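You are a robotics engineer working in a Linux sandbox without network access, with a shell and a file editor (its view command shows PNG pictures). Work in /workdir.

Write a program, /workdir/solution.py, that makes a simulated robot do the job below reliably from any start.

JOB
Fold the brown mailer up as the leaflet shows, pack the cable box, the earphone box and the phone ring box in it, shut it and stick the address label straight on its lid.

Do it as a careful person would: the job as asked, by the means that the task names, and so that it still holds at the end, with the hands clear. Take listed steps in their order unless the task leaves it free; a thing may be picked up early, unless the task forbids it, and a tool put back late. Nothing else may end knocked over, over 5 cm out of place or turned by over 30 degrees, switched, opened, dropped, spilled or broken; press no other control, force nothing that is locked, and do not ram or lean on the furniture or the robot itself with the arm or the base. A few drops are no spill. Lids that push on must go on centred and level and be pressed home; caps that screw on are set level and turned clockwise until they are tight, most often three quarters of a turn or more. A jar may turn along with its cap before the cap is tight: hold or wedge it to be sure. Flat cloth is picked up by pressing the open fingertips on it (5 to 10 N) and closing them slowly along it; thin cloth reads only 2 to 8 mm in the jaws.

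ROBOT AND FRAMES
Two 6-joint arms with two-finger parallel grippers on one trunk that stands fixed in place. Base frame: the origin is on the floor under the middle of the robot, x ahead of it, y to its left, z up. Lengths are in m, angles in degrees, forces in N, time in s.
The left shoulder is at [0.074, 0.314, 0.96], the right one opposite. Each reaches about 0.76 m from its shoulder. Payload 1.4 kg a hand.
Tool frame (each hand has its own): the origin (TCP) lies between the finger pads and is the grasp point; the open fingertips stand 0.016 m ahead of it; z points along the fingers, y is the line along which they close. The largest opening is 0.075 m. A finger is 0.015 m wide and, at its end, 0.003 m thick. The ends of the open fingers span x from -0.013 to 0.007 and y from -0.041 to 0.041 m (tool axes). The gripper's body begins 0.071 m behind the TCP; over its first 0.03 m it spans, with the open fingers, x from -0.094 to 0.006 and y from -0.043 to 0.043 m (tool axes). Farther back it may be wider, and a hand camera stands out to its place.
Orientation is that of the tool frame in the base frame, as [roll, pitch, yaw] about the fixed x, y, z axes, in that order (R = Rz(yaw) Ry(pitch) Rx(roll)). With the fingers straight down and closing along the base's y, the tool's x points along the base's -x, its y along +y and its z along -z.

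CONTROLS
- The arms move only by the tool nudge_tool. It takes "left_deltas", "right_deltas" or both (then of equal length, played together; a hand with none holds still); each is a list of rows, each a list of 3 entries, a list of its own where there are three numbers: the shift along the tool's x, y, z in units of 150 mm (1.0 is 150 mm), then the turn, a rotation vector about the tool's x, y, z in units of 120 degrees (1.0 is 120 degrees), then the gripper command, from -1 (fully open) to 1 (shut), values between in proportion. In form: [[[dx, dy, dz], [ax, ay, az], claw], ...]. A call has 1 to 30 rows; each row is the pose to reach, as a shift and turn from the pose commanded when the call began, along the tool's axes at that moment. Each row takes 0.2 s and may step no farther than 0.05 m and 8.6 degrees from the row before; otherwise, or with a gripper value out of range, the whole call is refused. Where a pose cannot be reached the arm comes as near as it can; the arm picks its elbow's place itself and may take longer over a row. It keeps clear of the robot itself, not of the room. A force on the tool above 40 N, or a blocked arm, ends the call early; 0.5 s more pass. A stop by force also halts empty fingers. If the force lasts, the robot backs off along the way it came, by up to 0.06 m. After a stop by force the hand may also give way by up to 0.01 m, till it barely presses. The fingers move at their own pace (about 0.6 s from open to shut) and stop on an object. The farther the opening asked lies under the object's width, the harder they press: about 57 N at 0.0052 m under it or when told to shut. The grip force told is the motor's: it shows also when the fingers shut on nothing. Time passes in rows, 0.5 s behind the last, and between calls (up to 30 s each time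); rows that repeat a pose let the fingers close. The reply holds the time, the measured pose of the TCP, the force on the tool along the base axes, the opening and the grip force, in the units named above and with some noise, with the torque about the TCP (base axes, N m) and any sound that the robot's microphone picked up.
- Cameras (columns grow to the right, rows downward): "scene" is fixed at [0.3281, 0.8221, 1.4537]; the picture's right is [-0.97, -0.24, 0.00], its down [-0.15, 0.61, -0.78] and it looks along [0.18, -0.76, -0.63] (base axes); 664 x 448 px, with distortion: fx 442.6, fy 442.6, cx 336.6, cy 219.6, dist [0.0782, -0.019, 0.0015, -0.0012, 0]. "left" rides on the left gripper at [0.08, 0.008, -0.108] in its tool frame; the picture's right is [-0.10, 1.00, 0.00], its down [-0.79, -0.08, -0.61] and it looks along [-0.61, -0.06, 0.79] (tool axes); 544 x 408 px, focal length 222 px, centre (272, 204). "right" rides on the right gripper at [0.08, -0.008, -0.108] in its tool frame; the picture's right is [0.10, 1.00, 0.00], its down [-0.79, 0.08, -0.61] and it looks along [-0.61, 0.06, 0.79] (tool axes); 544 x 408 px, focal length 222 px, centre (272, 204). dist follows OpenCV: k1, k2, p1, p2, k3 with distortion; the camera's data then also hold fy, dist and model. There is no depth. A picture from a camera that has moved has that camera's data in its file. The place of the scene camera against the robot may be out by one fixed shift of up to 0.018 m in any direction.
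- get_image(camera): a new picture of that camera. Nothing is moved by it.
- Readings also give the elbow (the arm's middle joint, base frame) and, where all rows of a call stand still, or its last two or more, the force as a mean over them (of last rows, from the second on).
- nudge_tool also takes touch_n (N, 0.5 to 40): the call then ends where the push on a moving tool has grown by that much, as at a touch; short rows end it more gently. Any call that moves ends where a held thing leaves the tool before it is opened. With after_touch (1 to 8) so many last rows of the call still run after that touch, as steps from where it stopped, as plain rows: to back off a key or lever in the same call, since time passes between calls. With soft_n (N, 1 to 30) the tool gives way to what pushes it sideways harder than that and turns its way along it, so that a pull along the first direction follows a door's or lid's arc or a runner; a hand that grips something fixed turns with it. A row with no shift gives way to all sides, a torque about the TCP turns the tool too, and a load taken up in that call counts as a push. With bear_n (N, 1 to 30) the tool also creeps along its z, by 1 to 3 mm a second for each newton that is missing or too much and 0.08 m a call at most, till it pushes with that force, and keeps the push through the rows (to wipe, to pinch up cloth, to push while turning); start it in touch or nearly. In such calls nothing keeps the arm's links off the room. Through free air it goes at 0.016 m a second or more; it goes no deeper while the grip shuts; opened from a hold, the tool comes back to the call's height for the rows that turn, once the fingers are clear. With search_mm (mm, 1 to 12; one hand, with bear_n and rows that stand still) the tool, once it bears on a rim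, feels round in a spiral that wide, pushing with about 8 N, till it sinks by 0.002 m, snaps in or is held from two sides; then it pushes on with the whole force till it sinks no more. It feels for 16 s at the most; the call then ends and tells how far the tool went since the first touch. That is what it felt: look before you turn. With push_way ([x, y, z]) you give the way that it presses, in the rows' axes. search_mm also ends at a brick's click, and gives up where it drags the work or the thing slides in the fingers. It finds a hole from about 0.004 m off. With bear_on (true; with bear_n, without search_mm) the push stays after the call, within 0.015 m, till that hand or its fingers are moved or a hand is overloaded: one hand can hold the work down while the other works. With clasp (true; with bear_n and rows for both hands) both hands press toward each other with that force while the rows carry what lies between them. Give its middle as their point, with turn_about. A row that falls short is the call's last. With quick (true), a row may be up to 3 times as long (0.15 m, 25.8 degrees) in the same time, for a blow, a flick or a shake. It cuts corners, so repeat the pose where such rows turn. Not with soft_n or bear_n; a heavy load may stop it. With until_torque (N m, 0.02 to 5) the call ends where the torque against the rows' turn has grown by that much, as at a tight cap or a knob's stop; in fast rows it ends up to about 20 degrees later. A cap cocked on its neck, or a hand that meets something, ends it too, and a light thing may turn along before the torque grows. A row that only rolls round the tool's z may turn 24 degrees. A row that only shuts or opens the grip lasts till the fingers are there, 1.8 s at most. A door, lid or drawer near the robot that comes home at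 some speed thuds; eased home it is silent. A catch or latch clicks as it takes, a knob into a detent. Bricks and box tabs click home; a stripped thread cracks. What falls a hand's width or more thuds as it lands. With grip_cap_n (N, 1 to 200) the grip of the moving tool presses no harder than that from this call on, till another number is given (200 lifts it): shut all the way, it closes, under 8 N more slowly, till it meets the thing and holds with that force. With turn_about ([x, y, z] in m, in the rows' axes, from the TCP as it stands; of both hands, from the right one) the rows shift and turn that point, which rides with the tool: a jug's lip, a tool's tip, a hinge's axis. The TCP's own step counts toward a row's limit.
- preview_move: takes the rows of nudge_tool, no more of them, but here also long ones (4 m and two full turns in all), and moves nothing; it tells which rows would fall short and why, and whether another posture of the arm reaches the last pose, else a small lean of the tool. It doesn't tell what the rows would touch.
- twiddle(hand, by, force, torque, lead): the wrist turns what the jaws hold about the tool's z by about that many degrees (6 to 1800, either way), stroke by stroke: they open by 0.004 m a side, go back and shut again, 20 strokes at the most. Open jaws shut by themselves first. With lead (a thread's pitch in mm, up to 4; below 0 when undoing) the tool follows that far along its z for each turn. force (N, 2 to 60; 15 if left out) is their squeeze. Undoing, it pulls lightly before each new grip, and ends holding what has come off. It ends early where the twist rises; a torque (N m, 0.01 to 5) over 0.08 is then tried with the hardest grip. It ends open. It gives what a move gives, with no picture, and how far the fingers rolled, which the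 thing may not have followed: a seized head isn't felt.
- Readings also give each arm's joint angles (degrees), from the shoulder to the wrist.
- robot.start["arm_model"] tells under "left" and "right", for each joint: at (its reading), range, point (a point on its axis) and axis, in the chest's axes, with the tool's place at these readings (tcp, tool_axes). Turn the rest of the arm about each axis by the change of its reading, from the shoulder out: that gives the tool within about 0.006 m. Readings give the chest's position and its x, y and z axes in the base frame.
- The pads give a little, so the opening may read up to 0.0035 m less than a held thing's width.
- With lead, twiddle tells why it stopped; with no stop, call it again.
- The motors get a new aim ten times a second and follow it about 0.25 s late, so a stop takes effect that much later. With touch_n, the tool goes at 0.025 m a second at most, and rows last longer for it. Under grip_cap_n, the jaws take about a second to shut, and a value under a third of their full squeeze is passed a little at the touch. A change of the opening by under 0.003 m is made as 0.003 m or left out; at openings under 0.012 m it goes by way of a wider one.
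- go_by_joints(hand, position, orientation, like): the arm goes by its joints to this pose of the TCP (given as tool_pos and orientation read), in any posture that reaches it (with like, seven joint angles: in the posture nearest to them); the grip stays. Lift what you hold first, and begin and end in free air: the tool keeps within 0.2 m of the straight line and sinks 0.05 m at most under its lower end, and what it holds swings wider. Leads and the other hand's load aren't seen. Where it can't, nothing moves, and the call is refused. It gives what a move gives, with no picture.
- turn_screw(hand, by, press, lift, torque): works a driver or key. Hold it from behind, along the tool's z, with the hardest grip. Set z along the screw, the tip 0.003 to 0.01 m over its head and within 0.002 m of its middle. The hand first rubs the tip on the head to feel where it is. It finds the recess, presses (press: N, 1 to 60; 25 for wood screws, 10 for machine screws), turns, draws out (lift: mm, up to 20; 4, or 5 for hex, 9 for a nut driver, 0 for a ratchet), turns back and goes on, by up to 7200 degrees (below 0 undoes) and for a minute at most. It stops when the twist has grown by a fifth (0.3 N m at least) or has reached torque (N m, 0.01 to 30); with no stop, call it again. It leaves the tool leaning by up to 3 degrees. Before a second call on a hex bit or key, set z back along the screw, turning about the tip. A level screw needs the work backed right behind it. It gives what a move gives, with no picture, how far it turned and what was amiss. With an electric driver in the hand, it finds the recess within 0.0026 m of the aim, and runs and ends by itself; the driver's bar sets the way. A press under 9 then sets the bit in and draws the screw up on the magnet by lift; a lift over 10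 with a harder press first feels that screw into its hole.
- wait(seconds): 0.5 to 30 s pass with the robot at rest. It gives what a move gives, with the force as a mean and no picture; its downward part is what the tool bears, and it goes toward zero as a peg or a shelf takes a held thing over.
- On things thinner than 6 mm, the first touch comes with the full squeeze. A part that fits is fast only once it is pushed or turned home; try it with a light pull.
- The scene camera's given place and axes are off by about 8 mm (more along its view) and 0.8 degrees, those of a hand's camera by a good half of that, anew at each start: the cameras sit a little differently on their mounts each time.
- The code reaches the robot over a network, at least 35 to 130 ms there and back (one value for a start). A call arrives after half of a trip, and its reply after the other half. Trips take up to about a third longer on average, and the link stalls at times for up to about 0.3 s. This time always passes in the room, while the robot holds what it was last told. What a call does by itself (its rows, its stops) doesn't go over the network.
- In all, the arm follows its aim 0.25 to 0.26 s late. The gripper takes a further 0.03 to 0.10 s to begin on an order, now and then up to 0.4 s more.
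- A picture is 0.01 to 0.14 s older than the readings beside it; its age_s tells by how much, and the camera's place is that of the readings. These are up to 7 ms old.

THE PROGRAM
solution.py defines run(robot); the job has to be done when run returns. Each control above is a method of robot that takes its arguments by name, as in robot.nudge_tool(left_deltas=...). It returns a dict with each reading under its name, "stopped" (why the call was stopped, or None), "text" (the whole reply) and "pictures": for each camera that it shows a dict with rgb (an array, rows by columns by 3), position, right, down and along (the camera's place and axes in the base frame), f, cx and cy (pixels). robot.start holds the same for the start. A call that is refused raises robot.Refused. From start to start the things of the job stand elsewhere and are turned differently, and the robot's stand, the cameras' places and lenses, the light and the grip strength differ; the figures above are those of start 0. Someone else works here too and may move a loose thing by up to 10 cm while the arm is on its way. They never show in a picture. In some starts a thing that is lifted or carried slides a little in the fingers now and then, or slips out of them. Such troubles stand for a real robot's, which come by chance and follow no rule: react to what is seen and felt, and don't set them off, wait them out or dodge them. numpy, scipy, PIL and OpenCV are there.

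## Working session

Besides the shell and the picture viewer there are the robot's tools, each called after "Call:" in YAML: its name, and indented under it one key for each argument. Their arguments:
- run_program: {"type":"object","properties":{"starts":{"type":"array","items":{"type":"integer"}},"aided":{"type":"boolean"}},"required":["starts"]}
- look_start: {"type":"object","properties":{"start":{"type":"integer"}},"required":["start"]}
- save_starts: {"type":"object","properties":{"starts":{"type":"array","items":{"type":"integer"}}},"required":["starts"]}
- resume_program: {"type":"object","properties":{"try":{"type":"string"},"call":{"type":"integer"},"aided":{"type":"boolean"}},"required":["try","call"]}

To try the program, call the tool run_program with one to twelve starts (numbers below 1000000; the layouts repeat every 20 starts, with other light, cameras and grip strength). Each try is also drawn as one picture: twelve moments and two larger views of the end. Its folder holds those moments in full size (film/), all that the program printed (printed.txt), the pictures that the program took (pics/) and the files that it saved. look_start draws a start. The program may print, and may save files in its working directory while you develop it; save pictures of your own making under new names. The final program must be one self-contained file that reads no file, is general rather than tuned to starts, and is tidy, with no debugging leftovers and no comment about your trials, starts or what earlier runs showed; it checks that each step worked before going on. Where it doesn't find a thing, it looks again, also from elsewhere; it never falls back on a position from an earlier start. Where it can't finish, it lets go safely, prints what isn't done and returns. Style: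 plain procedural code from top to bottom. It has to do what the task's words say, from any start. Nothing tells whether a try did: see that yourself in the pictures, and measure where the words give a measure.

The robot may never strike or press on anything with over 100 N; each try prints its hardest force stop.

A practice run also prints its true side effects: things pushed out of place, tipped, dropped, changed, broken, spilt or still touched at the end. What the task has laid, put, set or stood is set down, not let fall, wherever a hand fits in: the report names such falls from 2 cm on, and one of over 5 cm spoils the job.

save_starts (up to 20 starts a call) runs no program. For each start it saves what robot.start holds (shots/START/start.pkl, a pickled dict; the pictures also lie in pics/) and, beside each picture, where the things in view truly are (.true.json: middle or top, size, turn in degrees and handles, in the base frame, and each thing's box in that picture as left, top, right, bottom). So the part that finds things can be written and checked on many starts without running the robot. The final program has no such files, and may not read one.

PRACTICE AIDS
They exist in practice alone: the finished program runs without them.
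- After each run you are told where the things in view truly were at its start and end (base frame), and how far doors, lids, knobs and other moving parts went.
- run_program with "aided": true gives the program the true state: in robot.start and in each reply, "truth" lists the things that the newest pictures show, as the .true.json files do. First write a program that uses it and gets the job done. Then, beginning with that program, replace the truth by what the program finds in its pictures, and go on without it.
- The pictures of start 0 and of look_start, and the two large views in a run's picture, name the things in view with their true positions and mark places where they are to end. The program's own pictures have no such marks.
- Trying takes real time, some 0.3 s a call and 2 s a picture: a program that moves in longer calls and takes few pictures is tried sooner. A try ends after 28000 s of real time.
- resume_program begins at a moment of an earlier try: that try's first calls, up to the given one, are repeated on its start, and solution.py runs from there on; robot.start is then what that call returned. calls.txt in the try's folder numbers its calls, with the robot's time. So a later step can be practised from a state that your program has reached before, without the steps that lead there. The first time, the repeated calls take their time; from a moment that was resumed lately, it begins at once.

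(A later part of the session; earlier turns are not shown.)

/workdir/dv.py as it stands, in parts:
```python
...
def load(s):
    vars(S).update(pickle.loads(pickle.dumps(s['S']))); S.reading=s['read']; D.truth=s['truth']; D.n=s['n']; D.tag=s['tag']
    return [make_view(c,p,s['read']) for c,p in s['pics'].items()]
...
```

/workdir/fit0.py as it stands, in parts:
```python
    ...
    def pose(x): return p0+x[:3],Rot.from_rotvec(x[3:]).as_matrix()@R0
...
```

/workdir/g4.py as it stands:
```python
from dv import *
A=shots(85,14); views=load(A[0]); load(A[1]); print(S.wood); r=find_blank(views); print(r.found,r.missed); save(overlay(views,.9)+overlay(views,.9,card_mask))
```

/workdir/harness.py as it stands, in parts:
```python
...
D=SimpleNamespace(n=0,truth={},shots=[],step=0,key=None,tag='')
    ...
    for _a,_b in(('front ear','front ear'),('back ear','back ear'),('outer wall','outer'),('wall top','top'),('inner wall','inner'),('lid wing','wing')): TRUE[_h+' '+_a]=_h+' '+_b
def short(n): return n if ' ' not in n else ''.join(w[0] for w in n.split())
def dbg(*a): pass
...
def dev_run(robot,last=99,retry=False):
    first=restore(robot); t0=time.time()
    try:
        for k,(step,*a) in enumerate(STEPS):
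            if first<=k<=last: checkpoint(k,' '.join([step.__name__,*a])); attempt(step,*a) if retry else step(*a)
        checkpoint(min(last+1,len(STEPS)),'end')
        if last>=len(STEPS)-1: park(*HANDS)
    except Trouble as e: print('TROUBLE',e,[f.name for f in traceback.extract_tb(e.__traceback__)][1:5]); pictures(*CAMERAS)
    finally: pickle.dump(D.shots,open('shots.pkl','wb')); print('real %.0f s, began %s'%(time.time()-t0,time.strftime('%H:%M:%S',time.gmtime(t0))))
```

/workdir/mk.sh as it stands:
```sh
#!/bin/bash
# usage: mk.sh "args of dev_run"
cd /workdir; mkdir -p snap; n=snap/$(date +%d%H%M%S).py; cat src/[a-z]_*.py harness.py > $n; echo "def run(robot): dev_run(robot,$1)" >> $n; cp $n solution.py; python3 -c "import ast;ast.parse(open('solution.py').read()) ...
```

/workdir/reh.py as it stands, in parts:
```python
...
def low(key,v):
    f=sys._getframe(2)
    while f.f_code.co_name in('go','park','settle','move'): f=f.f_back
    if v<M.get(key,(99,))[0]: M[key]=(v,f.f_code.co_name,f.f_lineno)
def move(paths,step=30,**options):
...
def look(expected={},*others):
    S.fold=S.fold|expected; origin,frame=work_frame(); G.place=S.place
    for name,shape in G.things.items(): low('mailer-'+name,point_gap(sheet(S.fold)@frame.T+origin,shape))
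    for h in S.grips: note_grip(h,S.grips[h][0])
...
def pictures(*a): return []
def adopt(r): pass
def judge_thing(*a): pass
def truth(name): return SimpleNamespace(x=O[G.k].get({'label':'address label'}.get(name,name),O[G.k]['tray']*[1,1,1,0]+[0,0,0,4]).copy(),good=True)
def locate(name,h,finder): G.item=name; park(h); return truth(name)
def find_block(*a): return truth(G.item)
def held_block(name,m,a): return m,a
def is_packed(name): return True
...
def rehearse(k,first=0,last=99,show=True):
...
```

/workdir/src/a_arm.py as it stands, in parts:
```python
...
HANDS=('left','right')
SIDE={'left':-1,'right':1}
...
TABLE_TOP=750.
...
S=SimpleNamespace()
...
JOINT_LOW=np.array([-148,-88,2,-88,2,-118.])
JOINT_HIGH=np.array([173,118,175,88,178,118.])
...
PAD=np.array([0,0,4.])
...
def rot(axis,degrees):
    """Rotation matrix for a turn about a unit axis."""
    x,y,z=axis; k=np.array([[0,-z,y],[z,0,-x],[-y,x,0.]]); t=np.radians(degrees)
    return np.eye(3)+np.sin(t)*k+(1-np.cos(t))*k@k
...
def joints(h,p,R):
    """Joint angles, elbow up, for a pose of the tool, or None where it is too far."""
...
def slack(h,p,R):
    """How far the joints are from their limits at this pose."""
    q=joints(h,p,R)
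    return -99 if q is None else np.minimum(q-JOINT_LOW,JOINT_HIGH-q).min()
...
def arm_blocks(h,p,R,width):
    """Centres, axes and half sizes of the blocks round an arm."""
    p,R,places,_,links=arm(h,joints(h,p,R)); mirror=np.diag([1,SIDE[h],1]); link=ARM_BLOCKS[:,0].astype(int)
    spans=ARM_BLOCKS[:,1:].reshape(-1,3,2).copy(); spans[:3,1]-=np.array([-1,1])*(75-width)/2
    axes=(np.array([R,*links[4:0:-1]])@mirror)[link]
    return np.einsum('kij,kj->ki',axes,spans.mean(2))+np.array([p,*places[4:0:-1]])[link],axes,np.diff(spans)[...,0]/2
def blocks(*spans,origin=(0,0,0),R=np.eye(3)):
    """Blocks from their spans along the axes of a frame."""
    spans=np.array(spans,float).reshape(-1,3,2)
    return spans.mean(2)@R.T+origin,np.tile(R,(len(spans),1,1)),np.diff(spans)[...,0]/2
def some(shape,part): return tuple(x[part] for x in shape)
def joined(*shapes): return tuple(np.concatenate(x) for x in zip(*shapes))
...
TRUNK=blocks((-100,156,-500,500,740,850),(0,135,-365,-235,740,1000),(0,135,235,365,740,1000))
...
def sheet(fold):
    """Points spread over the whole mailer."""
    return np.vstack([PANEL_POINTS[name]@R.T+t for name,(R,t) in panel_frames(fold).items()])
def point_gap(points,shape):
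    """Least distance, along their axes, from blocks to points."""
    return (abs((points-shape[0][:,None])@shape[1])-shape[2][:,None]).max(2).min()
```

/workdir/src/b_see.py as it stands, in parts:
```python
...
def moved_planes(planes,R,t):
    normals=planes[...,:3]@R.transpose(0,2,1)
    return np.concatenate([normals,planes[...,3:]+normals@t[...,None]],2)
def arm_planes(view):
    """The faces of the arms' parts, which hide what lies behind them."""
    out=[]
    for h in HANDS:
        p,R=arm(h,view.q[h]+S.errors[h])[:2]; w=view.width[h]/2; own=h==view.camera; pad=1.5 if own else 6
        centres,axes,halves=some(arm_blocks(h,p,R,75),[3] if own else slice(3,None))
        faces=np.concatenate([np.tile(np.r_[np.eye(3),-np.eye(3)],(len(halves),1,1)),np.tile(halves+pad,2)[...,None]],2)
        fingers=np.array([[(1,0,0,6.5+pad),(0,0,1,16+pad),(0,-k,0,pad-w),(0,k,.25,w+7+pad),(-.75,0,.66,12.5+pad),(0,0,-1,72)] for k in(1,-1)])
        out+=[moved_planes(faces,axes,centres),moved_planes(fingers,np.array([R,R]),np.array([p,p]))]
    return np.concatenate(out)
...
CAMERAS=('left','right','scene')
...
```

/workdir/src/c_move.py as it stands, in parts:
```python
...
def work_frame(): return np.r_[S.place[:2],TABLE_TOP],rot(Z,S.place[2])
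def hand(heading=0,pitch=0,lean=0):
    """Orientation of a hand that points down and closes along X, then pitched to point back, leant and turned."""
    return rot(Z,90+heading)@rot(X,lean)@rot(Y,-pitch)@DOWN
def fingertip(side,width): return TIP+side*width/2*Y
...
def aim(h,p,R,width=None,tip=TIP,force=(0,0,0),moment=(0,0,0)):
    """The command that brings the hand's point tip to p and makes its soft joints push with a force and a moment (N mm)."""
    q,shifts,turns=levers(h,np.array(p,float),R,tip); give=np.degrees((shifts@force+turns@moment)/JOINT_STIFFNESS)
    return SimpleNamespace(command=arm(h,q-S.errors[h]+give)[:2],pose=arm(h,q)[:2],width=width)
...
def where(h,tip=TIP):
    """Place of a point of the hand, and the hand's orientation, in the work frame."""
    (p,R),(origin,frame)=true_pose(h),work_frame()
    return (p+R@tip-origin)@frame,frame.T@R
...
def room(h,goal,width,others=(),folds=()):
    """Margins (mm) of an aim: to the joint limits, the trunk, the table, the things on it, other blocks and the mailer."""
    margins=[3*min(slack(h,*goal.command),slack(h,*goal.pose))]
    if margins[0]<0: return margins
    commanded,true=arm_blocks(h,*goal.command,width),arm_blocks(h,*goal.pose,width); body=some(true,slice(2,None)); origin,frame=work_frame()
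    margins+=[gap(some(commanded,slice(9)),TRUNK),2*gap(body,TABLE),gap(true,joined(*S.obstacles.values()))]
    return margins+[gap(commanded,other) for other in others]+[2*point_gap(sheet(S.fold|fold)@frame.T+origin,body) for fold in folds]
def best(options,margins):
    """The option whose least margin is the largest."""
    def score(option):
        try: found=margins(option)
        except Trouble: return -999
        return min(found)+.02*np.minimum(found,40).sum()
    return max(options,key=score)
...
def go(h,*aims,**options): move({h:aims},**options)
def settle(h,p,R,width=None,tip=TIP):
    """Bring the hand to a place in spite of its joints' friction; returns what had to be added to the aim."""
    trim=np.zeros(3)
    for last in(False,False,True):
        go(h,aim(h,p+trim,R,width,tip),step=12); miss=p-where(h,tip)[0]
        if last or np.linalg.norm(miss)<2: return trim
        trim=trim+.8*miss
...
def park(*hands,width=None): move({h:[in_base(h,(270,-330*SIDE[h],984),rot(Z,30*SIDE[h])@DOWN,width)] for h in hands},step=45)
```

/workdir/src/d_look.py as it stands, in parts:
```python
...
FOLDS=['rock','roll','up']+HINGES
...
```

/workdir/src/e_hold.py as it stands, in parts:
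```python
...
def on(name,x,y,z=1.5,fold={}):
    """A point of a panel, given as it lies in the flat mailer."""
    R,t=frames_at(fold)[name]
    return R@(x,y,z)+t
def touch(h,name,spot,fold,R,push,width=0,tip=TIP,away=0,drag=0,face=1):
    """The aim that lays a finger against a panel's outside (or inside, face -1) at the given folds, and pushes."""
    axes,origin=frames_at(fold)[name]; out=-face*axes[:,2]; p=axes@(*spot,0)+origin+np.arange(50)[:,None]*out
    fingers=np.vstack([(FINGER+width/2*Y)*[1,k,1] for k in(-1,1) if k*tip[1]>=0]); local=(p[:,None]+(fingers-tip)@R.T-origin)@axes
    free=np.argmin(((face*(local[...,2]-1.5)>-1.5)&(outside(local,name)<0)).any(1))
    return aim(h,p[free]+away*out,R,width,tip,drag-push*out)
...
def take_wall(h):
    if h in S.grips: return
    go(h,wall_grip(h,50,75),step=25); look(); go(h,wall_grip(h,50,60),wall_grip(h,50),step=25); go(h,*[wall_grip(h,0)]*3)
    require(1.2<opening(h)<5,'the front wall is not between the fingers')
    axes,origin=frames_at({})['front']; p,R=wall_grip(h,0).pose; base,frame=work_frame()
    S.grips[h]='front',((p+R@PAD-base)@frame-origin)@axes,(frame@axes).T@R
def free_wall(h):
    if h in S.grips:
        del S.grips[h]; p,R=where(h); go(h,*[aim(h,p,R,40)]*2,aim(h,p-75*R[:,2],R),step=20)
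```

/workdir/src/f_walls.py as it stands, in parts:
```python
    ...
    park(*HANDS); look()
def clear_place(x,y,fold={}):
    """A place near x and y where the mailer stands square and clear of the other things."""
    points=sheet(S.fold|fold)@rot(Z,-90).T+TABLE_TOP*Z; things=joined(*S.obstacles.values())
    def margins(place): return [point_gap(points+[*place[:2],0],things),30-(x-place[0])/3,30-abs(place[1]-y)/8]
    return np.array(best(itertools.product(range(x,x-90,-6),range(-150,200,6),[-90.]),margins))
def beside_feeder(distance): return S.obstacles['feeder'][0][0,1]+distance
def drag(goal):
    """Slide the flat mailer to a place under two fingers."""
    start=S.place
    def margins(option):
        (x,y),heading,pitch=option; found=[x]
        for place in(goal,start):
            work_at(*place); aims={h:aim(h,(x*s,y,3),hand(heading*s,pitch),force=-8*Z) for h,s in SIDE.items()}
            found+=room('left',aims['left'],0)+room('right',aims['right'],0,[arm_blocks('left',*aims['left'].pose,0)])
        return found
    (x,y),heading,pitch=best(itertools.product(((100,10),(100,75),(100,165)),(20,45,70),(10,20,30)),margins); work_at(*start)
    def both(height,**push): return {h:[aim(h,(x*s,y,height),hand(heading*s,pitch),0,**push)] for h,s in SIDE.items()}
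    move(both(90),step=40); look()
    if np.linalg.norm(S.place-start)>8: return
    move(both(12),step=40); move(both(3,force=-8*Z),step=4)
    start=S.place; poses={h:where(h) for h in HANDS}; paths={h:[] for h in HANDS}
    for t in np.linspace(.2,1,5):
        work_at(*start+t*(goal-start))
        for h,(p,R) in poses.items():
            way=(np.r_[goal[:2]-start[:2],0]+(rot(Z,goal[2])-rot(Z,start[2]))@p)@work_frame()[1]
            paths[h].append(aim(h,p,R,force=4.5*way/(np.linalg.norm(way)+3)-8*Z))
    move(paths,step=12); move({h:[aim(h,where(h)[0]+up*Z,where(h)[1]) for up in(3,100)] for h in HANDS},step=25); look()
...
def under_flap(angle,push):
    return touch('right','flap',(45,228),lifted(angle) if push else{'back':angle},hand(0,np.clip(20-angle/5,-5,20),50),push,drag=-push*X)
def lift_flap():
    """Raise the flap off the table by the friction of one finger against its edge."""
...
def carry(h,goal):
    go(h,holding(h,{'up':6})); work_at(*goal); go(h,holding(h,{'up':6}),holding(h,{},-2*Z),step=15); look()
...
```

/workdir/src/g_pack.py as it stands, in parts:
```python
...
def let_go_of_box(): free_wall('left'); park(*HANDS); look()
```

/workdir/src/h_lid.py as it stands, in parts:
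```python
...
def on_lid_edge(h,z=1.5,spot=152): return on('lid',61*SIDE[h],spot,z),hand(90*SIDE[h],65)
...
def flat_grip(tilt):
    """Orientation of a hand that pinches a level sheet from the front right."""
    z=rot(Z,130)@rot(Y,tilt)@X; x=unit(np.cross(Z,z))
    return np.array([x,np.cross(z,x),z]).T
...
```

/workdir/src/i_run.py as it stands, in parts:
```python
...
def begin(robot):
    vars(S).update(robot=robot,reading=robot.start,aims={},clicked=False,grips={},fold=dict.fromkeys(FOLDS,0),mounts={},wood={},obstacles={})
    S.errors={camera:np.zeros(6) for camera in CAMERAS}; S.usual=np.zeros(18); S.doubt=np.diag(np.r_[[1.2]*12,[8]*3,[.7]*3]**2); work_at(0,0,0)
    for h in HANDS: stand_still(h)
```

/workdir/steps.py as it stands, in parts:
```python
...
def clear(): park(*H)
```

View /workdir/v/a.png

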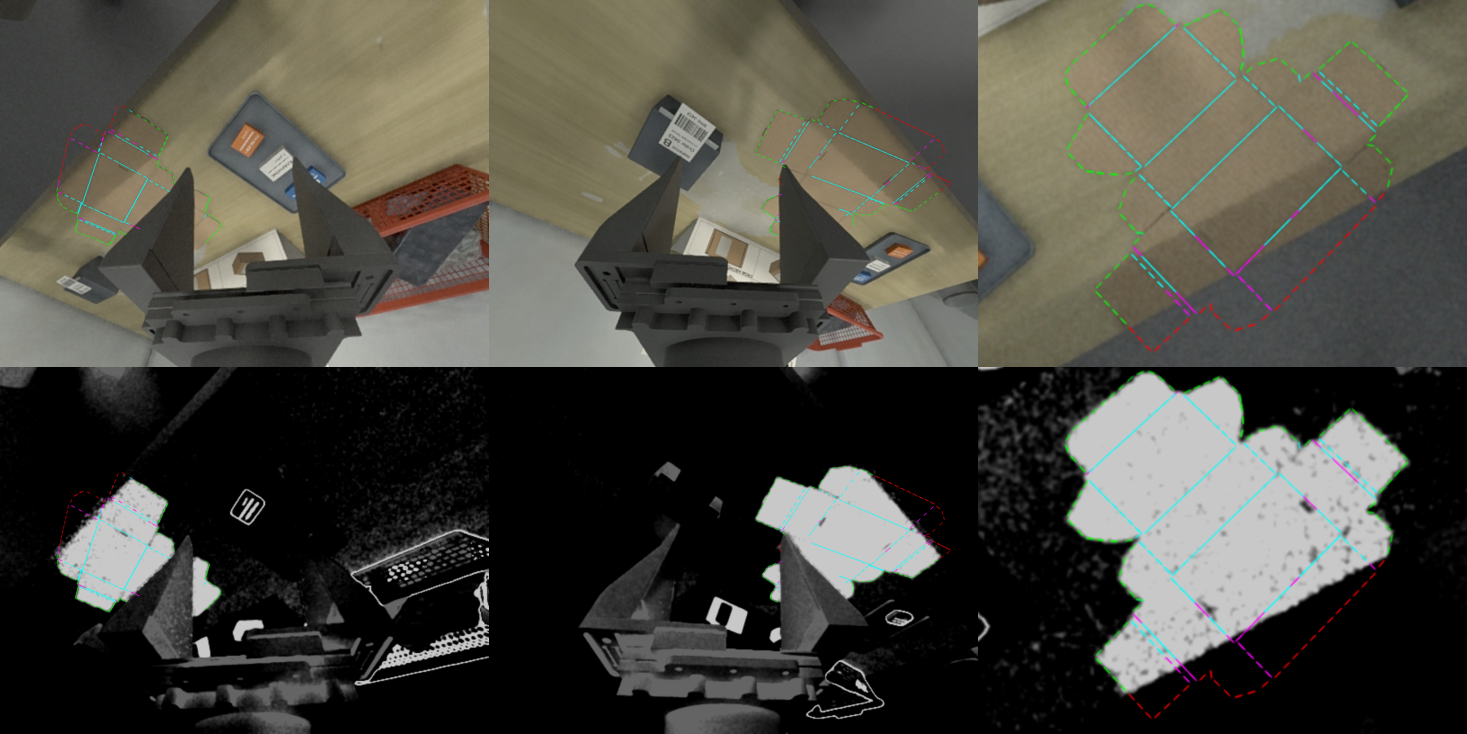

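```bash
cd /workdir; cat > ed.py <<'E'
def ed(p,*pairs):
    p='/workdir/'+(p if p.endswith('.py') else __import__('glob').glob('/workdir/src/%s_*.py'%p)[0][9:]); s=open(p).read()
    for a,b in zip(pairs[::2],pairs[1::2]):
        assert s.count(a)==1,(s.count(a),a); s=s.replace(a,b)
    open(p,'w').write(s)
E
python3 - <<'E'
from ed import ed
ed('b','''def arm_planes(view):
    """The faces of the arms' parts, which hide what lies behind them."""
    out=[]
''','''def block_planes(shape,pad):
    centres,axes,halves=shape
    return moved_planes(np.concatenate([np.tile(np.r_[np.eye(3),-np.eye(3)],(len(halves),1,1)),np.tile(halves+pad,2)[...,None]],2),axes,centres)
def arm_planes(view):
    """The faces of the robot's parts, which hide what lies behind them."""
    out=[block_planes(TRUNK,0)]
''','''        centres,axes,halves=some(arm_blocks(h,p,R,75),[3] if own else slice(3,None))
        faces=np.concatenate([np.tile(np.r_[np.eye(3),-np.eye(3)],(len(halves),1,1)),np.tile(halves+pad,2)[...,None]],2)
''','','moved_planes(faces,axes,centres),','block_planes(some(arm_blocks(h,p,R,75),[3] if own else slice(3,None)),pad),')
ed('f','''def clear_place(x,y,fold={}):
    """A place near x and y where the mailer stands square and clear of the other things."""
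    points=sheet(S.fold|fold)@rot(Z,-90).T+TABLE_TOP*Z; things=joined(*S.obstacles.values())
    def margins(place): return [point_gap(points+[*place[:2],0],things),30-(x-place[0])/3,30-abs(place[1]-y)/8]
''','''def clearance(points,place):
    """How far points of the mailer are from the other things when it stands at this place."""
    return point_gap(points@rot(Z,place[2]).T+[*place[:2],TABLE_TOP],joined(*S.obstacles.values()))
def clear_place(x,y,fold={}):
    """A place near x and y where the mailer stands square and clear of the other things."""
    points=sheet(S.fold|fold)
    def margins(place): return [clearance(points,place),30-(x-place[0])/3,30-abs(place[1]-y)/8]
''','''    for t in np.linspace(.2,1,5):
        work_at(*start+t*(goal-start))
        for h,(p,R) in poses.items():
            way=(np.r_[goal[:2]-start[:2],0]+(rot(Z,goal[2])-rot(Z,start[2]))@p)@work_frame()[1]
''','''    routes=[start+(goal-start)*np.linspace(1/8,1,8)[:,None]**power for power in itertools.product((1,.5,2),repeat=3)]; points=sheet(S.fold)
    for place in best(routes,lambda route:[min(clearance(points,place),15) for place in route]):
        last=S.place; work_at(*place)
        for h,(p,R) in poses.items():
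            way=8*(np.r_[place[:2]-last[:2],0]+(rot(Z,place[2])-rot(Z,last[2]))@p)@work_frame()[1]
''')
ed('reh.py',"def adopt(r): pass","""def adopt(r): pass
_w=work_at
def work_at(*a):
    _w(*a)
    if G.things and sys._getframe(1).f_code.co_name=='drag':
        for name,shape in G.things.items(): low('mailer-'+name,point_gap(sheet(S.fold)@work_frame()[1].T+work_frame()[0],shape))""","if v<M.get(key,(99,))[0]:","if v<M.get(key,(99,))[0] and (key[:4],f.f_code.co_name) not in(('card','press_back'),('card','roll_side'),('card','fold_back')):")
E
python3 g4.py; (python3 reh.py 0-7 0 1 2 3 4 5 6 7 8 9 > /tmp/r1 & python3 reh.py 0-7 10 11 12 13 14 15 16 17 18 19 > /tmp/r2; wait); cat /tmp/r1 /tmp/r2
```

```text
{'left': (np.float32(0.08162084), np.float32(0.3564408)), 'right': (np.float32(0.07344794), np.float32(0.36356187)), 'scene': (np.float32(0.045939475), np.float32(0.32715702))}
233 7
0 t=116 lift_flap [335  72 -90]: trunk l 5@pin:19, hands -7@lift_flap:76
   fold_front TROUBLE the right hand cannot reach its place ['fold_front', 'rock']
1 t=123 lift_flap [335  30 -90]: hands -2@lift_flap:76
   fold_front TROUBLE the right hand cannot reach its place ['fold_front', 'rock']
2 t=28 square_up [323 -12 -90]: mailer-tray -2@drag:40
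   lift_flap TROUBLE the right hand cannot reach its place ['lift_flap', 'aim']
3 t=28 lift_flap TROUBLE the right hand cannot reach its place ['lift_flap', 'aim']
4 t=214 lift_flap [287 -60 -90]: hands -18@lift_flap:76, leaflet r 8@lift_flap:74
   push_flap [287 -60 -90]: leaflet r 2@push_flap:83
   fold_back [287 -60 -90]: trunk r -14@fold_back:89
5 t=218 lift_flap [335 -24 -90]: hands 6@lift_flap:76
6 t=213 square_up [281  42 -90]: mailer-tray 2@drag:48, mailer-leaflet -5@drag:40
   lift_flap [281  42 -90]: hands -15@lift_flap:76, leaflet r -0@lift_flap:74
   push_flap [281  42 -90]: leaflet r -9@push_flap:83
7 t=111 lift_flap [335  72 -90]: trunk l 5@pin:19, hands -7@lift_flap:76
   fold_front TROUBLE the right hand cannot reach its place ['fold_front', 'rock']
8 t=19 lift_flap TROUBLE the right hand cannot reach its place ['lift_flap', 'at_edge']
9 t=5 square_up TROUBLE the left hand cannot reach its place ['square_up', 'drag']
10 t=220 lift_flap [335 -30 -90]: hands 6@lift_flap:76
11 t=19 lift_flap TROUBLE the right hand cannot reach its place ['lift_flap', 'at_edge']
12 t=217 square_up [335 -36 -90]: mailer-leaflet -8@drag:40
   lift_flap [335 -36 -90]: hands 7@lift_flap:76
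13 t=217 lift_flap [311 -72 -90]: trunk l -9@pin:19
   fold_back [311 -72 -90]: trunk r 2@fold_back:89
14 t=216 lift_flap [287 -78 -90]: hands -18@lift_flap:76
   fold_back [287 -78 -90]: trunk r -22@fold_back:89
15 t=217 lift_flap [293 -78 -90]: hands -18@lift_flap:76
   fold_back [293 -78 -90]: trunk r -16@fold_back:89
16 t=218 lift_flap [335 -30 -90]: hands 6@lift_flap:76
17 t=216 square_up [335  18 -90]: mailer-leaflet 1@drag:40
   lift_flap [335  18 -90]: hands -1@lift_flap:76
18 t=215 lift_flap [305 -60 -90]: hands -18@lift_flap:76
   fold_back [305 -60 -90]: trunk r -2@fold_back:89
19 t=121 lift_flap [335  30 -90]: hands -2@lift_flap:76
   fold_front TROUBLE the right hand cannot reach its place ['fold_front', 'rock']
```

```bash
cd /workdir; cat > h1.py <<'E'
from reh import *
import reh
for k in(2,3,9):
    rehearse(k,0,2,False); print(S.place,clear_place(335,beside_feeder(385)))
    try: lift_flap()
    except Trouble: traceback.print_exc(limit=3)
E
python3 h1.py 2>&1 | cut -c1-200
```

```text
Traceback (most recent call last):
  File "/workdir/h1.py", line 5, in <module>
    try: lift_flap()
         ~~~~~~~~~^^
  File "/workdir/src/f_walls.py", line 73, in lift_flap
    go(h,aim(h,(80,228,55),R,60,tip),step=40); look(); trim=settle(h,np.array([80,228,12.]),R,60,tip)*[1,1,0]
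         ~~~^^^^^^^^^^^^^^^^^^^^^^^^
  File "/workdir/src/c_move.py", line 26, in aim
    q,shifts,turns=levers(h,np.array(p,float),R,tip); give=np.degrees((shifts@force+turns@moment)/JOINT_STIFFNESS)
                   ~~~~~~^^^^^^^^^^^^^^^^^^^^^^^^^^^
reh.Trouble: the right hand cannot reach its place
Traceback (most recent call last):
  File "/workdir/h1.py", line 5, in <module>
    try: lift_flap()
         ~~~~~~~~~^^
  File "/workdir/src/f_walls.py", line 73, in lift_flap
    go(h,aim(h,(80,228,55),R,60,tip),step=40); look(); trim=settle(h,np.array([80,228,12.]),R,60,tip)*[1,1,0]
         ~~~^^^^^^^^^^^^^^^^^^^^^^^^
  File "/workdir/src/c_move.py", line 26, in aim
    q,shifts,turns=levers(h,np.array(p,float),R,tip); give=np.degrees((shifts@force+turns@moment)/JOINT_STIFFNESS)
                   ~~~~~~^^^^^^^^^^^^^^^^^^^^^^^^^^^
reh.Trouble: the right hand cannot reach its place
[323. -12. -90.] [323. -12. -90.]
[335. -48. -90.] [335. -48. -90.]
[324. -79. -93.] [335. -84. -90.]
```

```bash
cd /workdir; python3 - <<'E'
from ed import ed
ed('a','''    """How far the joints are from their limits at this pose."""
    q=joints(h,p,R)
    return -99 if q is None else np.minimum(q-JOINT_LOW,JOINT_HIGH-q).min()''','''    """How far the joints are from their limits at this pose, and the elbow from being straight."""
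    q=joints(h,p,R)
    return -99 if q is None else min(*(q-JOINT_LOW),*(JOINT_HIGH-q),(q[2]-13.8)**2/150)''')
E
cat > h2.py <<'E'
from reh import *
import reh
FAR={'far':blocks((2000,2001,0,1,0,1))}
def trial(step,place,fold):
    begin(SimpleNamespace(start=pickle.load(open('/workdir/shots/10/start.pkl','rb')))); S.obstacles=FAR; G.things={}; G.rows=0; G.place=np.array(place); G.home=lambda:False; G.step=''
    work_at(*place); park(*HANDS); S.fold|=fold; M.clear()
    try: step()
    except Trouble: return '     --     '
    g=lambda k:min([v[0] for n,v in M.items() if n.startswith(k)]+[99])
    return '%3.0f%4.0f%4.0f |'%(g('slack'),g('trunk'),g('hands'))
if __name__=='__main__':
  for name,step,fold in [x for x in(('lift',lift_flap,{}),('push',push_flap,{'back':15}),('back',fold_back,{'back':48}),('rock',rock,{'back':78,'lid':4})) if x[0] in sys.argv]:
    print(name,'slack trunk hands; columns y=-80,-30,20,70,110')
    for x in(285,310,335):
        for yaw in(-110,-100,-90,-80): print(x,'%4d'%yaw,*[trial(step,(x,y,yaw),fold) for y in(-80,-30,20,70,110)])
E
(python3 h2.py lift push > /tmp/r1 & python3 h2.py back rock > /tmp/r2; wait); cat /tmp/r1 /tmp/r2
```

```text
lift slack trunk hands; columns y=-80,-30,20,70,110
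285 -110  12  50  -9 |  12  51  -7 |  13  34  -3 |  13  33   2 |  12  13   6 |
285 -100  12  42 -14 |  12  43 -13 |  13  25 -10 |  13  25  -8 |  13   4  -5 |
285  -90  12  36 -18 |  13  19 -19 |  12  19 -18 |  13   0 -19 |  13  -1 -10 |
285  -80  13  -6 -12 |  13  -6 -19 |  13  11 -25 |  13  -6 -24 |   5  -7 -16 |
310 -110  13   4  14 |  13   3  13 |  13  56  -1 |  12  55   4 |  13  35   3 |
310 -100  12  60 -14 |  12  61 -12 |  13  48 -10 |  13  28  -8 |  12  26  -4 |
310  -90  13  -9  10 |  12 -11   7 |  12  42 -18 |   9  22 -17 |   8  21 -12 |
310  -80  13 -13   3 |  11 -15   2 |  10 -17  -6 |   7 -20 -14 |      --     
335 -110  13  26  14 |  13  24  13 |  13  22   7 |  13  58  -0 |  13  57  -2 |
335 -100  13  17   8 |  13  15   7 |  13  13   1 |  12  50  -8 |  10  49  -3 |
335  -90  13  12   4 |  11  10   1 |  11   8  -5 |   9   5 -10 |   1  43 -11 |
335  -80   5   8   3 |   9   6  -2 |  10   4 -10 |   0   1 -13 |      --     
push slack trunk hands; columns y=-80,-30,20,70,110
285 -110  11  60  99 |  11  65  99 |  11  68  94 |  11  72  94 |  11  73  99 |
285 -100  12  51  94 |  12  53  99 |  12  55  99 |  11  59  94 |  11  64  94 |
285  -90  11  32  94 |  11  32  94 |  11  34  99 |  11  39  94 |  11  45  94 |
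285  -80  11  38  63 |  11  51  22 |  10   9  99 |  10  11  99 |  10  16  94 |
310 -110  11  75  99 |  11  75  99 |  11  75  94 |  11  75  94 |  11  75  94 |
310 -100  12   7  99 |  12   4  99 |  12  73  99 |  11  73  94 |  11  73  94 |
310  -90  11  55  94 |  11  55  94 |  11  58  99 |  11  63  94 |  11  67  94 |
310  -80  11  63  43 |  10  31  94 |  10  32  99 |   8  35  99 |   3  40  94 |
335 -110  11  75  94 |  11  75  99 |  11  75  94 |  11  75  94 |  11  75  94 |
335 -100  12  28  99 |  11  73  99 |  11  73  99 |  11  73  94 |  11  73  94 |
335  -90  11  -2  99 |  11  71  94 |  11  71  99 |  11  71  99 |  10  71  94 |
335  -80   8  71  22 |   7  54  94 |   5  55  99 |   0  59  99 |      --     
back slack trunk hands; columns y=-80,-30,20,70,110
285 -110   8  11  99 |   8  19  99 |   6  24  99 |   6  24  99 |  -2  23  99 |
285 -100   8  -8  99 |   8  28  99 |   8  28  99 |   3  28  99 |   5  28  99 |
285  -90   8 -25  99 |   8  16  99 |   8  35  99 |   8  35  99 |   1  35  99 |
285  -80   8  -5  99 |   8  -4  99 |   8  -1  99 |   8   8  99 |   7  17  99 |
310 -110   8  19  99 |   8  37  99 |   6  39  99 |   6  39  99 |  -1  38  99 |
310 -100   8  -5  99 |   8  45  99 |   8  48  99 |   4  48  99 |   6  48  99 |
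310  -90   8   0  99 |   8  16  99 |   8  60  99 |   8  60  99 |   3  60  99 |
310  -80   8  18  99 |   8  20  99 |   8  19  99 |   8  30  99 |   3  39  99 |
335 -110   8  26  99 |   8  57  99 |   6  59  99 |   6  59  99 |  -1  59  99 |
335 -100   8  -1  99 |   8  47  99 |   8  65  99 |   5  65  99 |   0  65  99 |
335  -90   8  25  99 |   8  31  99 |   8  66  99 |   8  66  99 |   5  66  99 |
335  -80   8  30  99 |   7  35  99 |   5  43  99 |   0  53  99 |      --     
rock slack trunk hands; columns y=-80,-30,20,70,110
285 -110   9  38  99 |   9  49  99 |   9  55  99 |   1  58  75 |      --     
285 -100   9  33  99 |   9  47  99 |   9  52  99 |   4  59  69 |      --     
285  -90   9  35  99 |   9  41  99 |   9  53  99 |   3  49  65 |      --     
285  -80   9  50  99 |   9  55  99 |   9  57  99 |      --           --     
310 -110   9  38  99 |   9  51  99 |   9  55  99 |  -2  58  79 |      --     
310 -100   9  33  99 |   9  47  99 |   9  52  99 |   0  59  77 |      --     
310  -90   9  44  99 |   9  44  99 |   8  55  99 |      --           --     
310  -80   9  73  99 |   9  77  99 |   4  76  99 |      --           --     
335 -110   9  38  99 |   9  51  99 |   6  51  99 |      --           --     
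335 -100   9  38  99 |   9  47  99 |   7  52  99 |      --           --     
335  -90   9  65  99 |   9  65  99 |   2  64  99 |      --           --     
335  -80   9  88  99 |   7  88  99 |      --           --           --     
```

```bash
cd /workdir; cat > h3.py <<'E'
from h2 import *
for place in((335,20,-90),(335,70,-100),(310,110,-105)):
    work_at(*place); S.errors={c:np.zeros(6) for c in CAMERAS}; S.fold=dict.fromkeys(FOLDS,0)|{'back':78}; print(place)
    def q(f):
        try: c=f().command; return '%s s=%.0f'%(joints('right',*c).round(),slack('right',*c))
        except Trouble: return '--'
    def inside(a,spot,away=0,x=0,hd=0,p=None,l=0): return touch('right','flap',(x,spot),{'back':a,'lid':0},hand(hd,p or np.interp(a,(35,85),(28,14)),l),0,60,away=away,face=-1)
    print(q(lambda:aim('right',(120,-20,225),hand(0,14,25),60)),q(lambda:inside(88,262,35)),q(lambda:inside(60,232)),q(lambda:inside(45,226)),q(lambda:inside(30,220)))
    p=on('flap',0,220,fold={'back':30}); print(p,q(lambda:aim('right',p+[40,0,110],hand(0,28))),q(lambda:aim('right',(150,0,250),hand(60,20))))
    print('alt',q(lambda:inside(88,262,35,p=25)),q(lambda:inside(60,232,p=32)),q(lambda:inside(30,220,p=38)),q(lambda:aim('right',p+[40,-40,90],hand(0,38))))
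E
python3 h3.py
```

```text
(335, 20, -90)
[ 25.  -5. 111.  50.  75.  32.] s=38 [ 47.  37.  55.  79. 100.  46.] s=9 [ 39.  56.  35.  73. 103.  37.] s=3 [ 38.  58.  38.  63. 105.  35.] s=4 [ 37.  61.  43.  53. 106.  34.] s=6
[  0. 197.  86.] [ 33.  62.  17.  78. 105.  30.] s=0 [ 30.   3.  93.  66.  80. -29.] s=22
alt [ 51.  28.  71.  65. 109.  48.] s=22 [ 42.  42.  63.  50. 111.  37.] s=16 [ 39.  50.  66.  32. 113.  33.] s=18 [ 38.  33.  76.  40. 112.  32.] s=26
(335, 70, -100)
[ 39.  -5. 112.  45.  85.  53.] s=43 [ 51.  57.  18.  98. 102.  60.] s=-10 -- -- --
[  0. 197.  86.] -- [41.  4. 92. 64. 87. -8.] s=24
alt [ 55.  42.  47.  80. 112.  62.] s=7 [ 45.  52.  44.  64. 116.  51.] s=6 [ 42.  57.  53.  44. 119.  45.] s=10 [ 42.  39.  65.  50. 119.  46.] s=18
(310, 110, -105)
[ 51.  -5. 111.  45.  93.  69.] s=43 -- -- -- --
[  0. 197.  86.] -- [52.  5. 91. 64. 92.  6.] s=24
alt -- [ 50.  58.  32.  75. 119.  61.] s=2 [ 46.  60.  47.  52. 123.  55.] s=7 [ 48.  42.  60.  59. 123.  57.] s=14
```

```bash
cd /workdir; python3 - <<'E'
from ed import ed
ed('f','''    def inside(a,spot,away=0): return touch(h,'flap',(0,spot),{'back':a,'lid':0},hand(0,np.interp(a,(35,85),(28,14))),0,60,away=away,face=-1)
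    go(h,aim(h,(120,-20,225),hand(0,14,25),60),inside(angle+8,262,35),inside(angle+8,243,5))
    go(h,*[inside(a,np.interp(a,(30,angle),(220,240))) for a in np.linspace(angle,30,6)],step=12)
    go(h,aim(h,where(h)[0]+[40,0,110],hand(0,28)),aim(h,(150,0,250),hand(60,20))); look''','''    go(h,aim(h,(120,-20,225),hand(0,14,25),60),over_flap(angle+8,262,35),over_flap(angle+8,241,5))
    go(h,*[over_flap(a,np.interp(a,(30,angle),(220,238))) for a in np.linspace(angle,30,6)],step=12)
    go(h,aim(h,where(h)[0]+[60,0,100],hand(0,28,25)),aim(h,(150,0,250),hand(60,20))); look''',
'''def rock():''','''def over_flap(angle,spot,away=0):
    return touch('right','flap',(0,spot),{'back':angle,'lid':0},hand(0,np.interp(angle,(35,85),(28,18)),20),0,60,away=away,face=-1)
def rock():''',"[(-45,38,75)]","[(x,38,75) for x in(-45,-65,-90)]")
E
(python3 h2.py lift > /tmp/r1 & python3 h2.py rock > /tmp/r2; wait); cat /tmp/r1 /tmp/r2
```

```text
lift slack trunk hands; columns y=-80,-30,20,70,110
285 -110  13  48  37 |  13  47  31 |  13  47  33 |  13  46  31 |  12  45  31 |
285 -100  13  32  35 |  13  32  36 |  13  32  31 |  13  32  26 |  13  31  16 |
285  -90  12  37  21 |  13  19  28 |  12  19  26 |  13  19  13 |  13  39  -5 |
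285  -80  12  20  12 |  13  22   8 |  13   5  14 |  13   5   4 |   5   4   5 |
310 -110  13  52  41 |  13  51  44 |  13  50  47 |  12  48  48 |  13  46  33 |
310 -100  13  55  35 |  13  35  38 |  13  35  39 |  13  33  33 |  12  32  32 |
310  -90  13  41  28 |  12  42  29 |  12  22  30 |   9  21  26 |   8  19  22 |
310  -80  13  26  21 |  11  27  22 |  10  27  13 |   7   8  21 |      --     
335 -110  13  67  42 |  13  66  45 |  13  63  39 |  13  60  38 |  13  60  29 |
335 -100  13  59  35 |  13  58  37 |  13  57  34 |  12  56  29 |  10  54  25 |
335  -90  13  46  29 |  11  45  29 |  11  44  29 |   9  43  19 |   1  42  22 |
335  -80   5  32  25 |   9  31  22 |  10  31  22 |   0  30  20 |      --     
rock slack trunk hands; columns y=-80,-30,20,70,110
285 -110   9  38  99 |   9  46  99 |   9  55  99 |   9  58  99 |   9  63  98 |
285 -100   9  33  99 |   9  47  99 |   9  52  99 |   9  59  99 |   9  61  93 |
285  -90   9  30  99 |   9  41  99 |   9  53  99 |   9  49  99 |   9  53  85 |
285  -80   9  50  99 |   9  50  99 |   9  57  99 |   8  68  99 |   8  71  81 |
310 -110   9  38  99 |   9  51  99 |   9  55  99 |   9  58  99 |   9  63  89 |
310 -100   9  33  99 |   9  47  99 |   9  52  99 |   9  59  99 |   9  66  85 |
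310  -90   9  44  99 |   9  44  99 |   9  55  99 |   9  57  99 |   9  63  92 |
310  -80   9  73  99 |   9  74  99 |   9  76  99 |   8  81  99 |   5  82  99 |
335 -110   9  38  99 |   9  51  99 |   9  51  99 |   9  58  99 |   9  60  97 |
335 -100   9  38  99 |   9  47  99 |   9  52  99 |   9  63  99 |   9  67  99 |
335  -90   9  65  99 |   9  65  99 |   9  64  99 |   9  73  99 |   6  77  99 |
335  -80   9  88  99 |   9  88  99 |   9  88  99 |   7  88  99 |      --     
```

```bash
cd /workdir; python3 - <<'E'
from ed import ed
ed('f','''def clear_place(x,y,fold={}):
    """A place near x and y where the mailer stands square and clear of the other things."""
    points=sheet(S.fold|fold)
    def margins(place): return [clearance(points,place),30-(x-place[0])/3,30-abs(place[1]-y)/8]
    return np.array(best(itertools.product(range(x,x-90,-6),range(-150,200,6),[-90.]),margins))
def beside_feeder(distance): return S.obstacles['feeder'][0][0,1]+distance
''','''def clear_place(xs,yaws,fold,hardest):
    """The place with the most room for the mailer and for the hardest aims of the next steps."""
    points,now=sheet(S.fold|fold),S.place
    def margins(place):
        work_at(*place); found=[1.5*clearance(points,place),30-abs(place[0]-xs[0])/6-abs(place[2]+90)/2,40-abs(place[1])/10]
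        return found+[min(room(h,goal,60)) for h,goal in hardest()] if found[0]>0 else[found[0]-99]
    place=best(itertools.product(xs,range(-130,190,10),yaws),margins); work_at(*now)
    return np.array(place,float)
''',"    goal=clear_place(335,beside_feeder(385))\n",'''    def hardest(): return [('right',goal) for goal in(aim('right',(88,228,2),hand(0,17,50)),aim('right',(50,228,10),hand(0,25,8)),under_flap(136,1),over_flap(30,220))]
    goal=clear_place(range(335,270,-10),(-90,-100,-110),{},hardest)
''',"goal=clear_place(385,beside_feeder(385),{'rock':0,'front':100}); path=[]","goal=clear_place((385,370),(-90,-100),{'rock':0,'front':100},lambda:[(h,under_flap(130,1)),*side_aims('left')]); path=[]",
"carry('left',clear_place(385,beside_feeder(440)))","carry('left',clear_place((385,370),(-90,-100),{},lambda:side_aims(h)))",
"def steady(",'''def side_aims(h):
    s=SIDE[h]
    return [(h,aim(h,p,R)) for p,R in(((225*s,-8,15),hand(0,10,48*s)),((125*s,100,60),hand(0,5,48*s)),((125*s,-60,35),hand(30*s,15,30*s)),((85*s,-5,20),hand(0,33)))]
def steady(''')
E
(python3 reh.py 0-99 0 1 2 3 4 5 6 7 8 9 > /tmp/r1 & python3 reh.py 0-99 10 11 12 13 14 15 16 17 18 19 > /tmp/r2; wait); cat /tmp/r1 /tmp/r2 | sed 's/@[a-z_]*:/@/g; s/  */ /g'
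```

```text
0 t=658 push_flap [335 0 -90]: feeder r 7@86
 roll_sideri [370 20 -90]: trunk r -5@184
 stick_label [ 400 20 -101]: trunk r -4@99, hands 8@95
1 t=661 fold_flap [385 100 -90]: slack l -3@5
 fold_wingle [385 100 -90]: slack l -5@32
2 t=659 square_up [315 0 -90]: mailer-tray -2@42
 fold_flap [385 90 -90]: slack l -1@5
 fold_wingle [385 90 -90]: slack l -2@32
3 t=657 stick_label [ 400 20 -101]: trunk r -4@99, hands 8@95
4 t=656 roll_sideri [370 40 -90]: trunk r -4@184
 stick_label [ 400 40 -101]: slack r 3@92, trunk r -10@83
5 t=658 stick_label [ 400 40 -101]: trunk r 4@92
6 t=658 square_up [ 275 30 -100]: mailer-tray 3@42, mailer-leaflet -5@42
 push_flap [ 275 30 -100]: feeder r 7@86
 roll_sideri [370 140 -90]: trunk r 2@184
 fold_flap [370 140 -90]: slack l -14@5
 fold_wingle [370 140 -90]: slack l -15@32
 stick_label [400 140 -86]: trunk r -10@83
7 t=656 fold_flap [385 140 -90]: slack l -13@5
 fold_wingle [385 140 -90]: slack l -14@32
8 t=507 roll_sidele [ 370 20 -100]: trunk l 4@184
 fold_flap TROUBLE the right hand cannot reach its place ['fold_flap', 'finger']
9 t=661 push_flap [ 335 -110 -90]: trunk l 0@19
 stick_label [ 400 40 -101]: trunk r 4@92
10 t=658 
11 t=539 push_flap [325 30 -90]: feeder r 6@86
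 roll_sideri [ 385 150 -100]: trunk r 5@184
 fold_flap [ 385 150 -100]: slack l -23@5
 fold_wingri [ 385 150 -100]: slack l -8@41
 fold_wing TROUBLE the left hand cannot reach its place ['fold_wing', 'aim']
12 t=659 square_up [ 335 -40 -100]: mailer-leaflet -8@42
 stick_label [ 400 40 -101]: trunk r 4@92
13 t=657 stick_label [ 400 40 -101]: slack r 3@92, trunk r -10@83
14 t=651 fold_earsle [ 370 -80 -100]: leaflet l 5@153
 fold_flap [385 80 -90]: slack l 2@5
 fold_wingle [385 80 -90]: slack l 1@32
 stick_label [400 80 -95]: trunk r -10@83
15 t=654 packea [385 0 -90]: trunk l 4@15
 stick_label [ 400 0 -104]: slack r 2@92, trunk r -14@99, hands 7@95
16 t=655 
17 t=657 square_up [335 0 -90]: mailer-leaflet 1@42
 fold_flap [385 90 -90]: slack l -1@5
 fold_wingle [385 90 -90]: slack l -2@32
18 t=656 fold_flap [385 80 -90]: slack l 2@5
 fold_wingle [385 80 -90]: slack l 1@32
 stick_label [400 80 -95]: trunk r -10@83
19 t=657 fold_flap [385 100 -90]: slack l -3@5
 fold_wingle [385 100 -90]: slack l -5@32
```

```bash
cd /workdir; python3 - <<'E'
from ed import ed
ed('f',"clear_place((385,370),(-90,-100),{'rock'","clear_place((385,378),(-90,-100),{'rock'","clear_place((385,370),(-90,-100),{},","clear_place((385,378),(-90,-100),{},")
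ed('g',"def let_go_of_box(): free_wall('left'); park(*HANDS); look()\n","",'''def pick(name):''','''def ready_box():
    """Stand the box where it can be packed and its lid can be worked from both sides."""
    def hardest():
        aims=[('right',aim('right',(20,70,200),hand(90,45),tip=fingertip(1,60))),('left',aim('left',(23,-14,8),hand(0,28))),('left',aim('left',(23,12,8),hand(0,42)))]
        for h,s in SIDE.items():
            p,R=on_lid_edge(h); aims+=[(h,aim(h,p-90*R[:,2],R)),(h,aim(h,p,hand(90*s,76)))]
        return aims
    park('right'); take_wall('left'); carry('left',clear_place((385,400,415),(-90,-100,-80),{},hardest)); free_wall('left'); park('left'); look()
def pick(name):''')
ed('i',"let_go_of_box","ready_box")
ed('h',"p-95*R[:,2]","p-88*R[:,2]","p-100*R[:,2]","p-88*R[:,2]","(400,start[1],yaw)","(max(405,start[0]),start[1],yaw)",
"go(h,aim(h,p+40*back,R,14,PAD),step=4); go(h,aim(h,p+40*back+[40,0,56],R,14,PAD),step=20)","go(h,aim(h,p+32*back+3*Z,R,14,PAD),step=4); go(h,aim(h,p+32*back+[60,20,50],R,14,PAD),step=20)",
"aim(h,p+70*back+70*Z,hand(40,35),50,PAD)","aim(h,p+45*back+70*Z,hand(40,25),50,PAD)")
E
(python3 reh.py 7-99 0 1 2 3 4 5 6 7 8 9 > /tmp/r1 & python3 reh.py 7-99 10 11 12 13 14 15 16 17 18 19 > /tmp/r2; wait); cat /tmp/r1 /tmp/r2 | sed 's/@[a-z_]*:/@/g; s/  */ /g'; sed -n '83p;88p;92,99p' src/h_lid.py | cut -c1-150
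```

```text
0 t=667 stick_label [ 405 -30 -107]: slack r 3@95, trunk r -16@95, hands 6@95
1 t=666 stick_label [ 405 10 -104]: trunk r 2@99, hands 7@95
2 t=664 fold_wingle [ 385 10 -100]: slack l 4@39
 stick_label [ 405 10 -104]: trunk r 2@99, hands 7@95
3 t=664 stick_label [ 405 -60 -107]: slack r 1@95, trunk r -15@95, hands 5@95
4 t=659 roll_sideri [378 40 -90]: trunk r 4@184
 stick_label [ 405 -10 -104]: trunk r -10@83, hands 6@95
5 t=662 stick_label [ 405 -30 -107]: slack r 3@95, trunk r -16@95, hands 6@95
6 t=663 roll_sideri [ 385 140 -100]: trunk r 4@184
 stick_label [ 405 40 -101]: slack r 2@92, trunk r -10@83, hands 8@95
7 t=660 shut_lid [ 405 30 -101]: feeder r 5@33
 stick_label [ 405 30 -101]: trunk r 5@92, hands 8@95
8 t=663 fold_wingri [385 50 -90]: feeder r -6@15
 shut_lid [405 50 -98]: feeder r -6@33
9 t=665 shut_lid [ 405 -60 -107]: feeder r 7@33
 stick_label [ 405 -60 -107]: slack r 1@95, trunk r -15@95, hands 5@95
10 t=662 stick_label [ 405 0 -104]: trunk r -2@95, hands 7@95
11 t=663 roll_sideri [ 385 150 -100]: trunk r 5@184
 fold_wingri [385 50 -90]: feeder r -6@15
 shut_lid [405 50 -98]: feeder r -6@33
12 t=664 stick_label [ 405 -30 -107]: slack r 3@95, trunk r -16@95, hands 6@95
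13 t=662 stick_label [ 405 -40 -107]: slack r 2@95, trunk r -17@95, hands 5@95
14 t=656 fold_earsle [ 378 -80 -100]: leaflet l -2@153
 fold_wingle [ 385 10 -100]: slack l 4@39
 stick_label [ 405 10 -104]: slack r 2@92, trunk r -10@83, hands 7@95
15 t=661 packea [ 385 -80 -100]: trunk l 4@23
 stick_label [ 405 -80 -110]: slack r -1@95, trunk r -25@95, hands 4@95
16 t=660 stick_label [ 405 -20 -104]: trunk r -6@95, hands 6@95
17 t=661 stick_label [ 405 10 -104]: trunk r 2@99, hands 7@95
18 t=661 shut_lid [ 405 -10 -104]: feeder r 7@33
 stick_label [ 405 -10 -104]: slack r 4@92, trunk r -10@83, hands 6@95
19 t=662 stick_label [ 405 20 -101]: hands 7@95
    work_at(*found[:3]); go(h,aim(h,p+50*back+10*Z,R,50,PAD),step=35); trim=settle(h,p+40*back,R,50,PAD)
    try: take_label()
    move({h:[aim(h,p+step,R,0,PAD) for step in((110,0,110),(0,0,55))],o:[aim(o,(-110,10,130),finger,0)]}); look()
    for height in(30,21,14,8): trim=settle(h,p+height*Z-back*(height-8)/8,R,0,PAD)
    spot=middle+[-12,20,0]; p=p+trim+14*Z; go(o,aim(o,spot+15*Z,finger),step=25); go(o,aim(o,spot,finger,force=-6*Z),step=4)
    go(h,*[aim(h,p,R,14,PAD)]*2); go(h,aim(h,p+32*back+3*Z,R,14,PAD),step=4); go(h,aim(h,p+32*back+[60,20,50],R,14,PAD),step=20)
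    go(o,aim(o,spot+12*Z,finger),step=8)
    for x,y in((15,25),(15,0),(-15,-5),(-15,-28),(15,-28)):
        spot=middle+[x,y,0]; go(o,aim(o,spot+12*Z,finger),aim(o,spot,finger,force=-5*Z),aim(o,spot+12*Z,finger),step=6)
    park(h); go(o,aim(o,(-60,0,140),finger),step=25); look()
```

```bash
cd /workdir; python3 - <<'E'
from ed import ed
ed('f',"def clear_place(xs,yaws,fold,hardest):","def clear_place(xs,ys,yaws,fold,hardest):","itertools.product(xs,range(-130,190,10),yaws)","itertools.product(xs,ys,yaws)",
"range(335,270,-10),(-90","range(335,270,-10),range(-120,120,10),(-90","clear_place((385,378),(-90,-100),{'rock'","clear_place((385,378),range(-120,120,10),(-90,-100),{'rock'","clear_place((385,378),(-90,-100),{},","clear_place((385,378),range(0,190,10),(-90,-100),{},")
ed('g',"(385,400,415),(-90","(385,400),range(30,80,10),(-90")
ed('h',"(52,76)","(52,70)","[75*s,25,10]","[72*s,42,10]","p+50*back+10*Z","p+38*back+10*Z","settle(h,p+40*back","settle(h,p+34*back","hand(-90,35)","hand(-90,43)",
"""    h,R,back='right',flat_grip(22),rot(Z,-50)@X;""","""    h,back='right',rot(Z,-50)@X;""",
"""    work_at(*found[:3]); go(h,aim(h,p+38""","""    work_at(*found[:3]); R=flat_grip(best((22,25,28),lambda tilt:room(h,aim(h,p+34*back,flat_grip(tilt),50,PAD),50)[:2]+[60-2*tilt]))
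    go(h,aim(h,p+38""")
ed('g',"hand(90*s,76)","hand(90*s,72)")
E
(python3 reh.py 14-99 0 1 2 3 4 5 6 7 8 9 > /tmp/r1 & python3 reh.py 14-99 10 11 12 13 14 15 16 17 18 19 > /tmp/r2; wait); cat /tmp/r1 /tmp/r2 | sed 's/@[a-z_]*:/@/g; s/  */ /g'
```

```text
0 t=667 
1 t=667 
2 t=664 
3 t=662 
4 t=660 stick_label [ 405 30 -101]: trunk r 3@84
5 t=663 
6 t=663 stick_label [405 50 -98]: trunk r -6@86
7 t=660 
8 t=663 fold_wingri [385 60 -90]: feeder r 4@15
 shut_lid [405 60 -98]: feeder r 4@33
9 t=665 
10 t=662 
11 t=663 fold_wingri [385 60 -90]: feeder r 4@15
 shut_lid [405 60 -98]: feeder r 4@33
12 t=663 
13 t=661 stick_label [ 405 30 -101]: trunk r 3@84
14 t=657 stick_label [ 405 30 -101]: trunk r -1@93
15 t=660 packea [385 30 -90]: trunk l 4@23
 stick_label [ 405 30 -101]: trunk r 3@84
16 t=660 
17 t=662 
18 t=661 stick_label [ 405 30 -101]: trunk r -1@93
19 t=663 stick_label [ 405 30 -101]: trunk r 6@93
```

```bash
cd /workdir; python3 - <<'E'
from ed import ed
ed('harness.py',"def short(n)","""_print=print
def print(*a,**k):
    if 'mk.sh' in globals().get('BUILT',''):
        with open('log.txt','a') as f: _print(*a,file=f)
        if str(a[0]).startswith(('TROUBLE','real','Not done')): _print(*a)
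    else: _print(*a,**k)
def short(n)""","print('TROUBLE',e,","print('TROUBLE',D.step,e,")
E
sed -i 's|echo "def run|echo "BUILT=\x27mk.sh\x27" >> $n; echo "def run|' mk.sh; ./mk.sh 99; tail -2 solution.py
```

```text
BUILT='mk.sh'
def run(robot): dev_run(robot,99)
```

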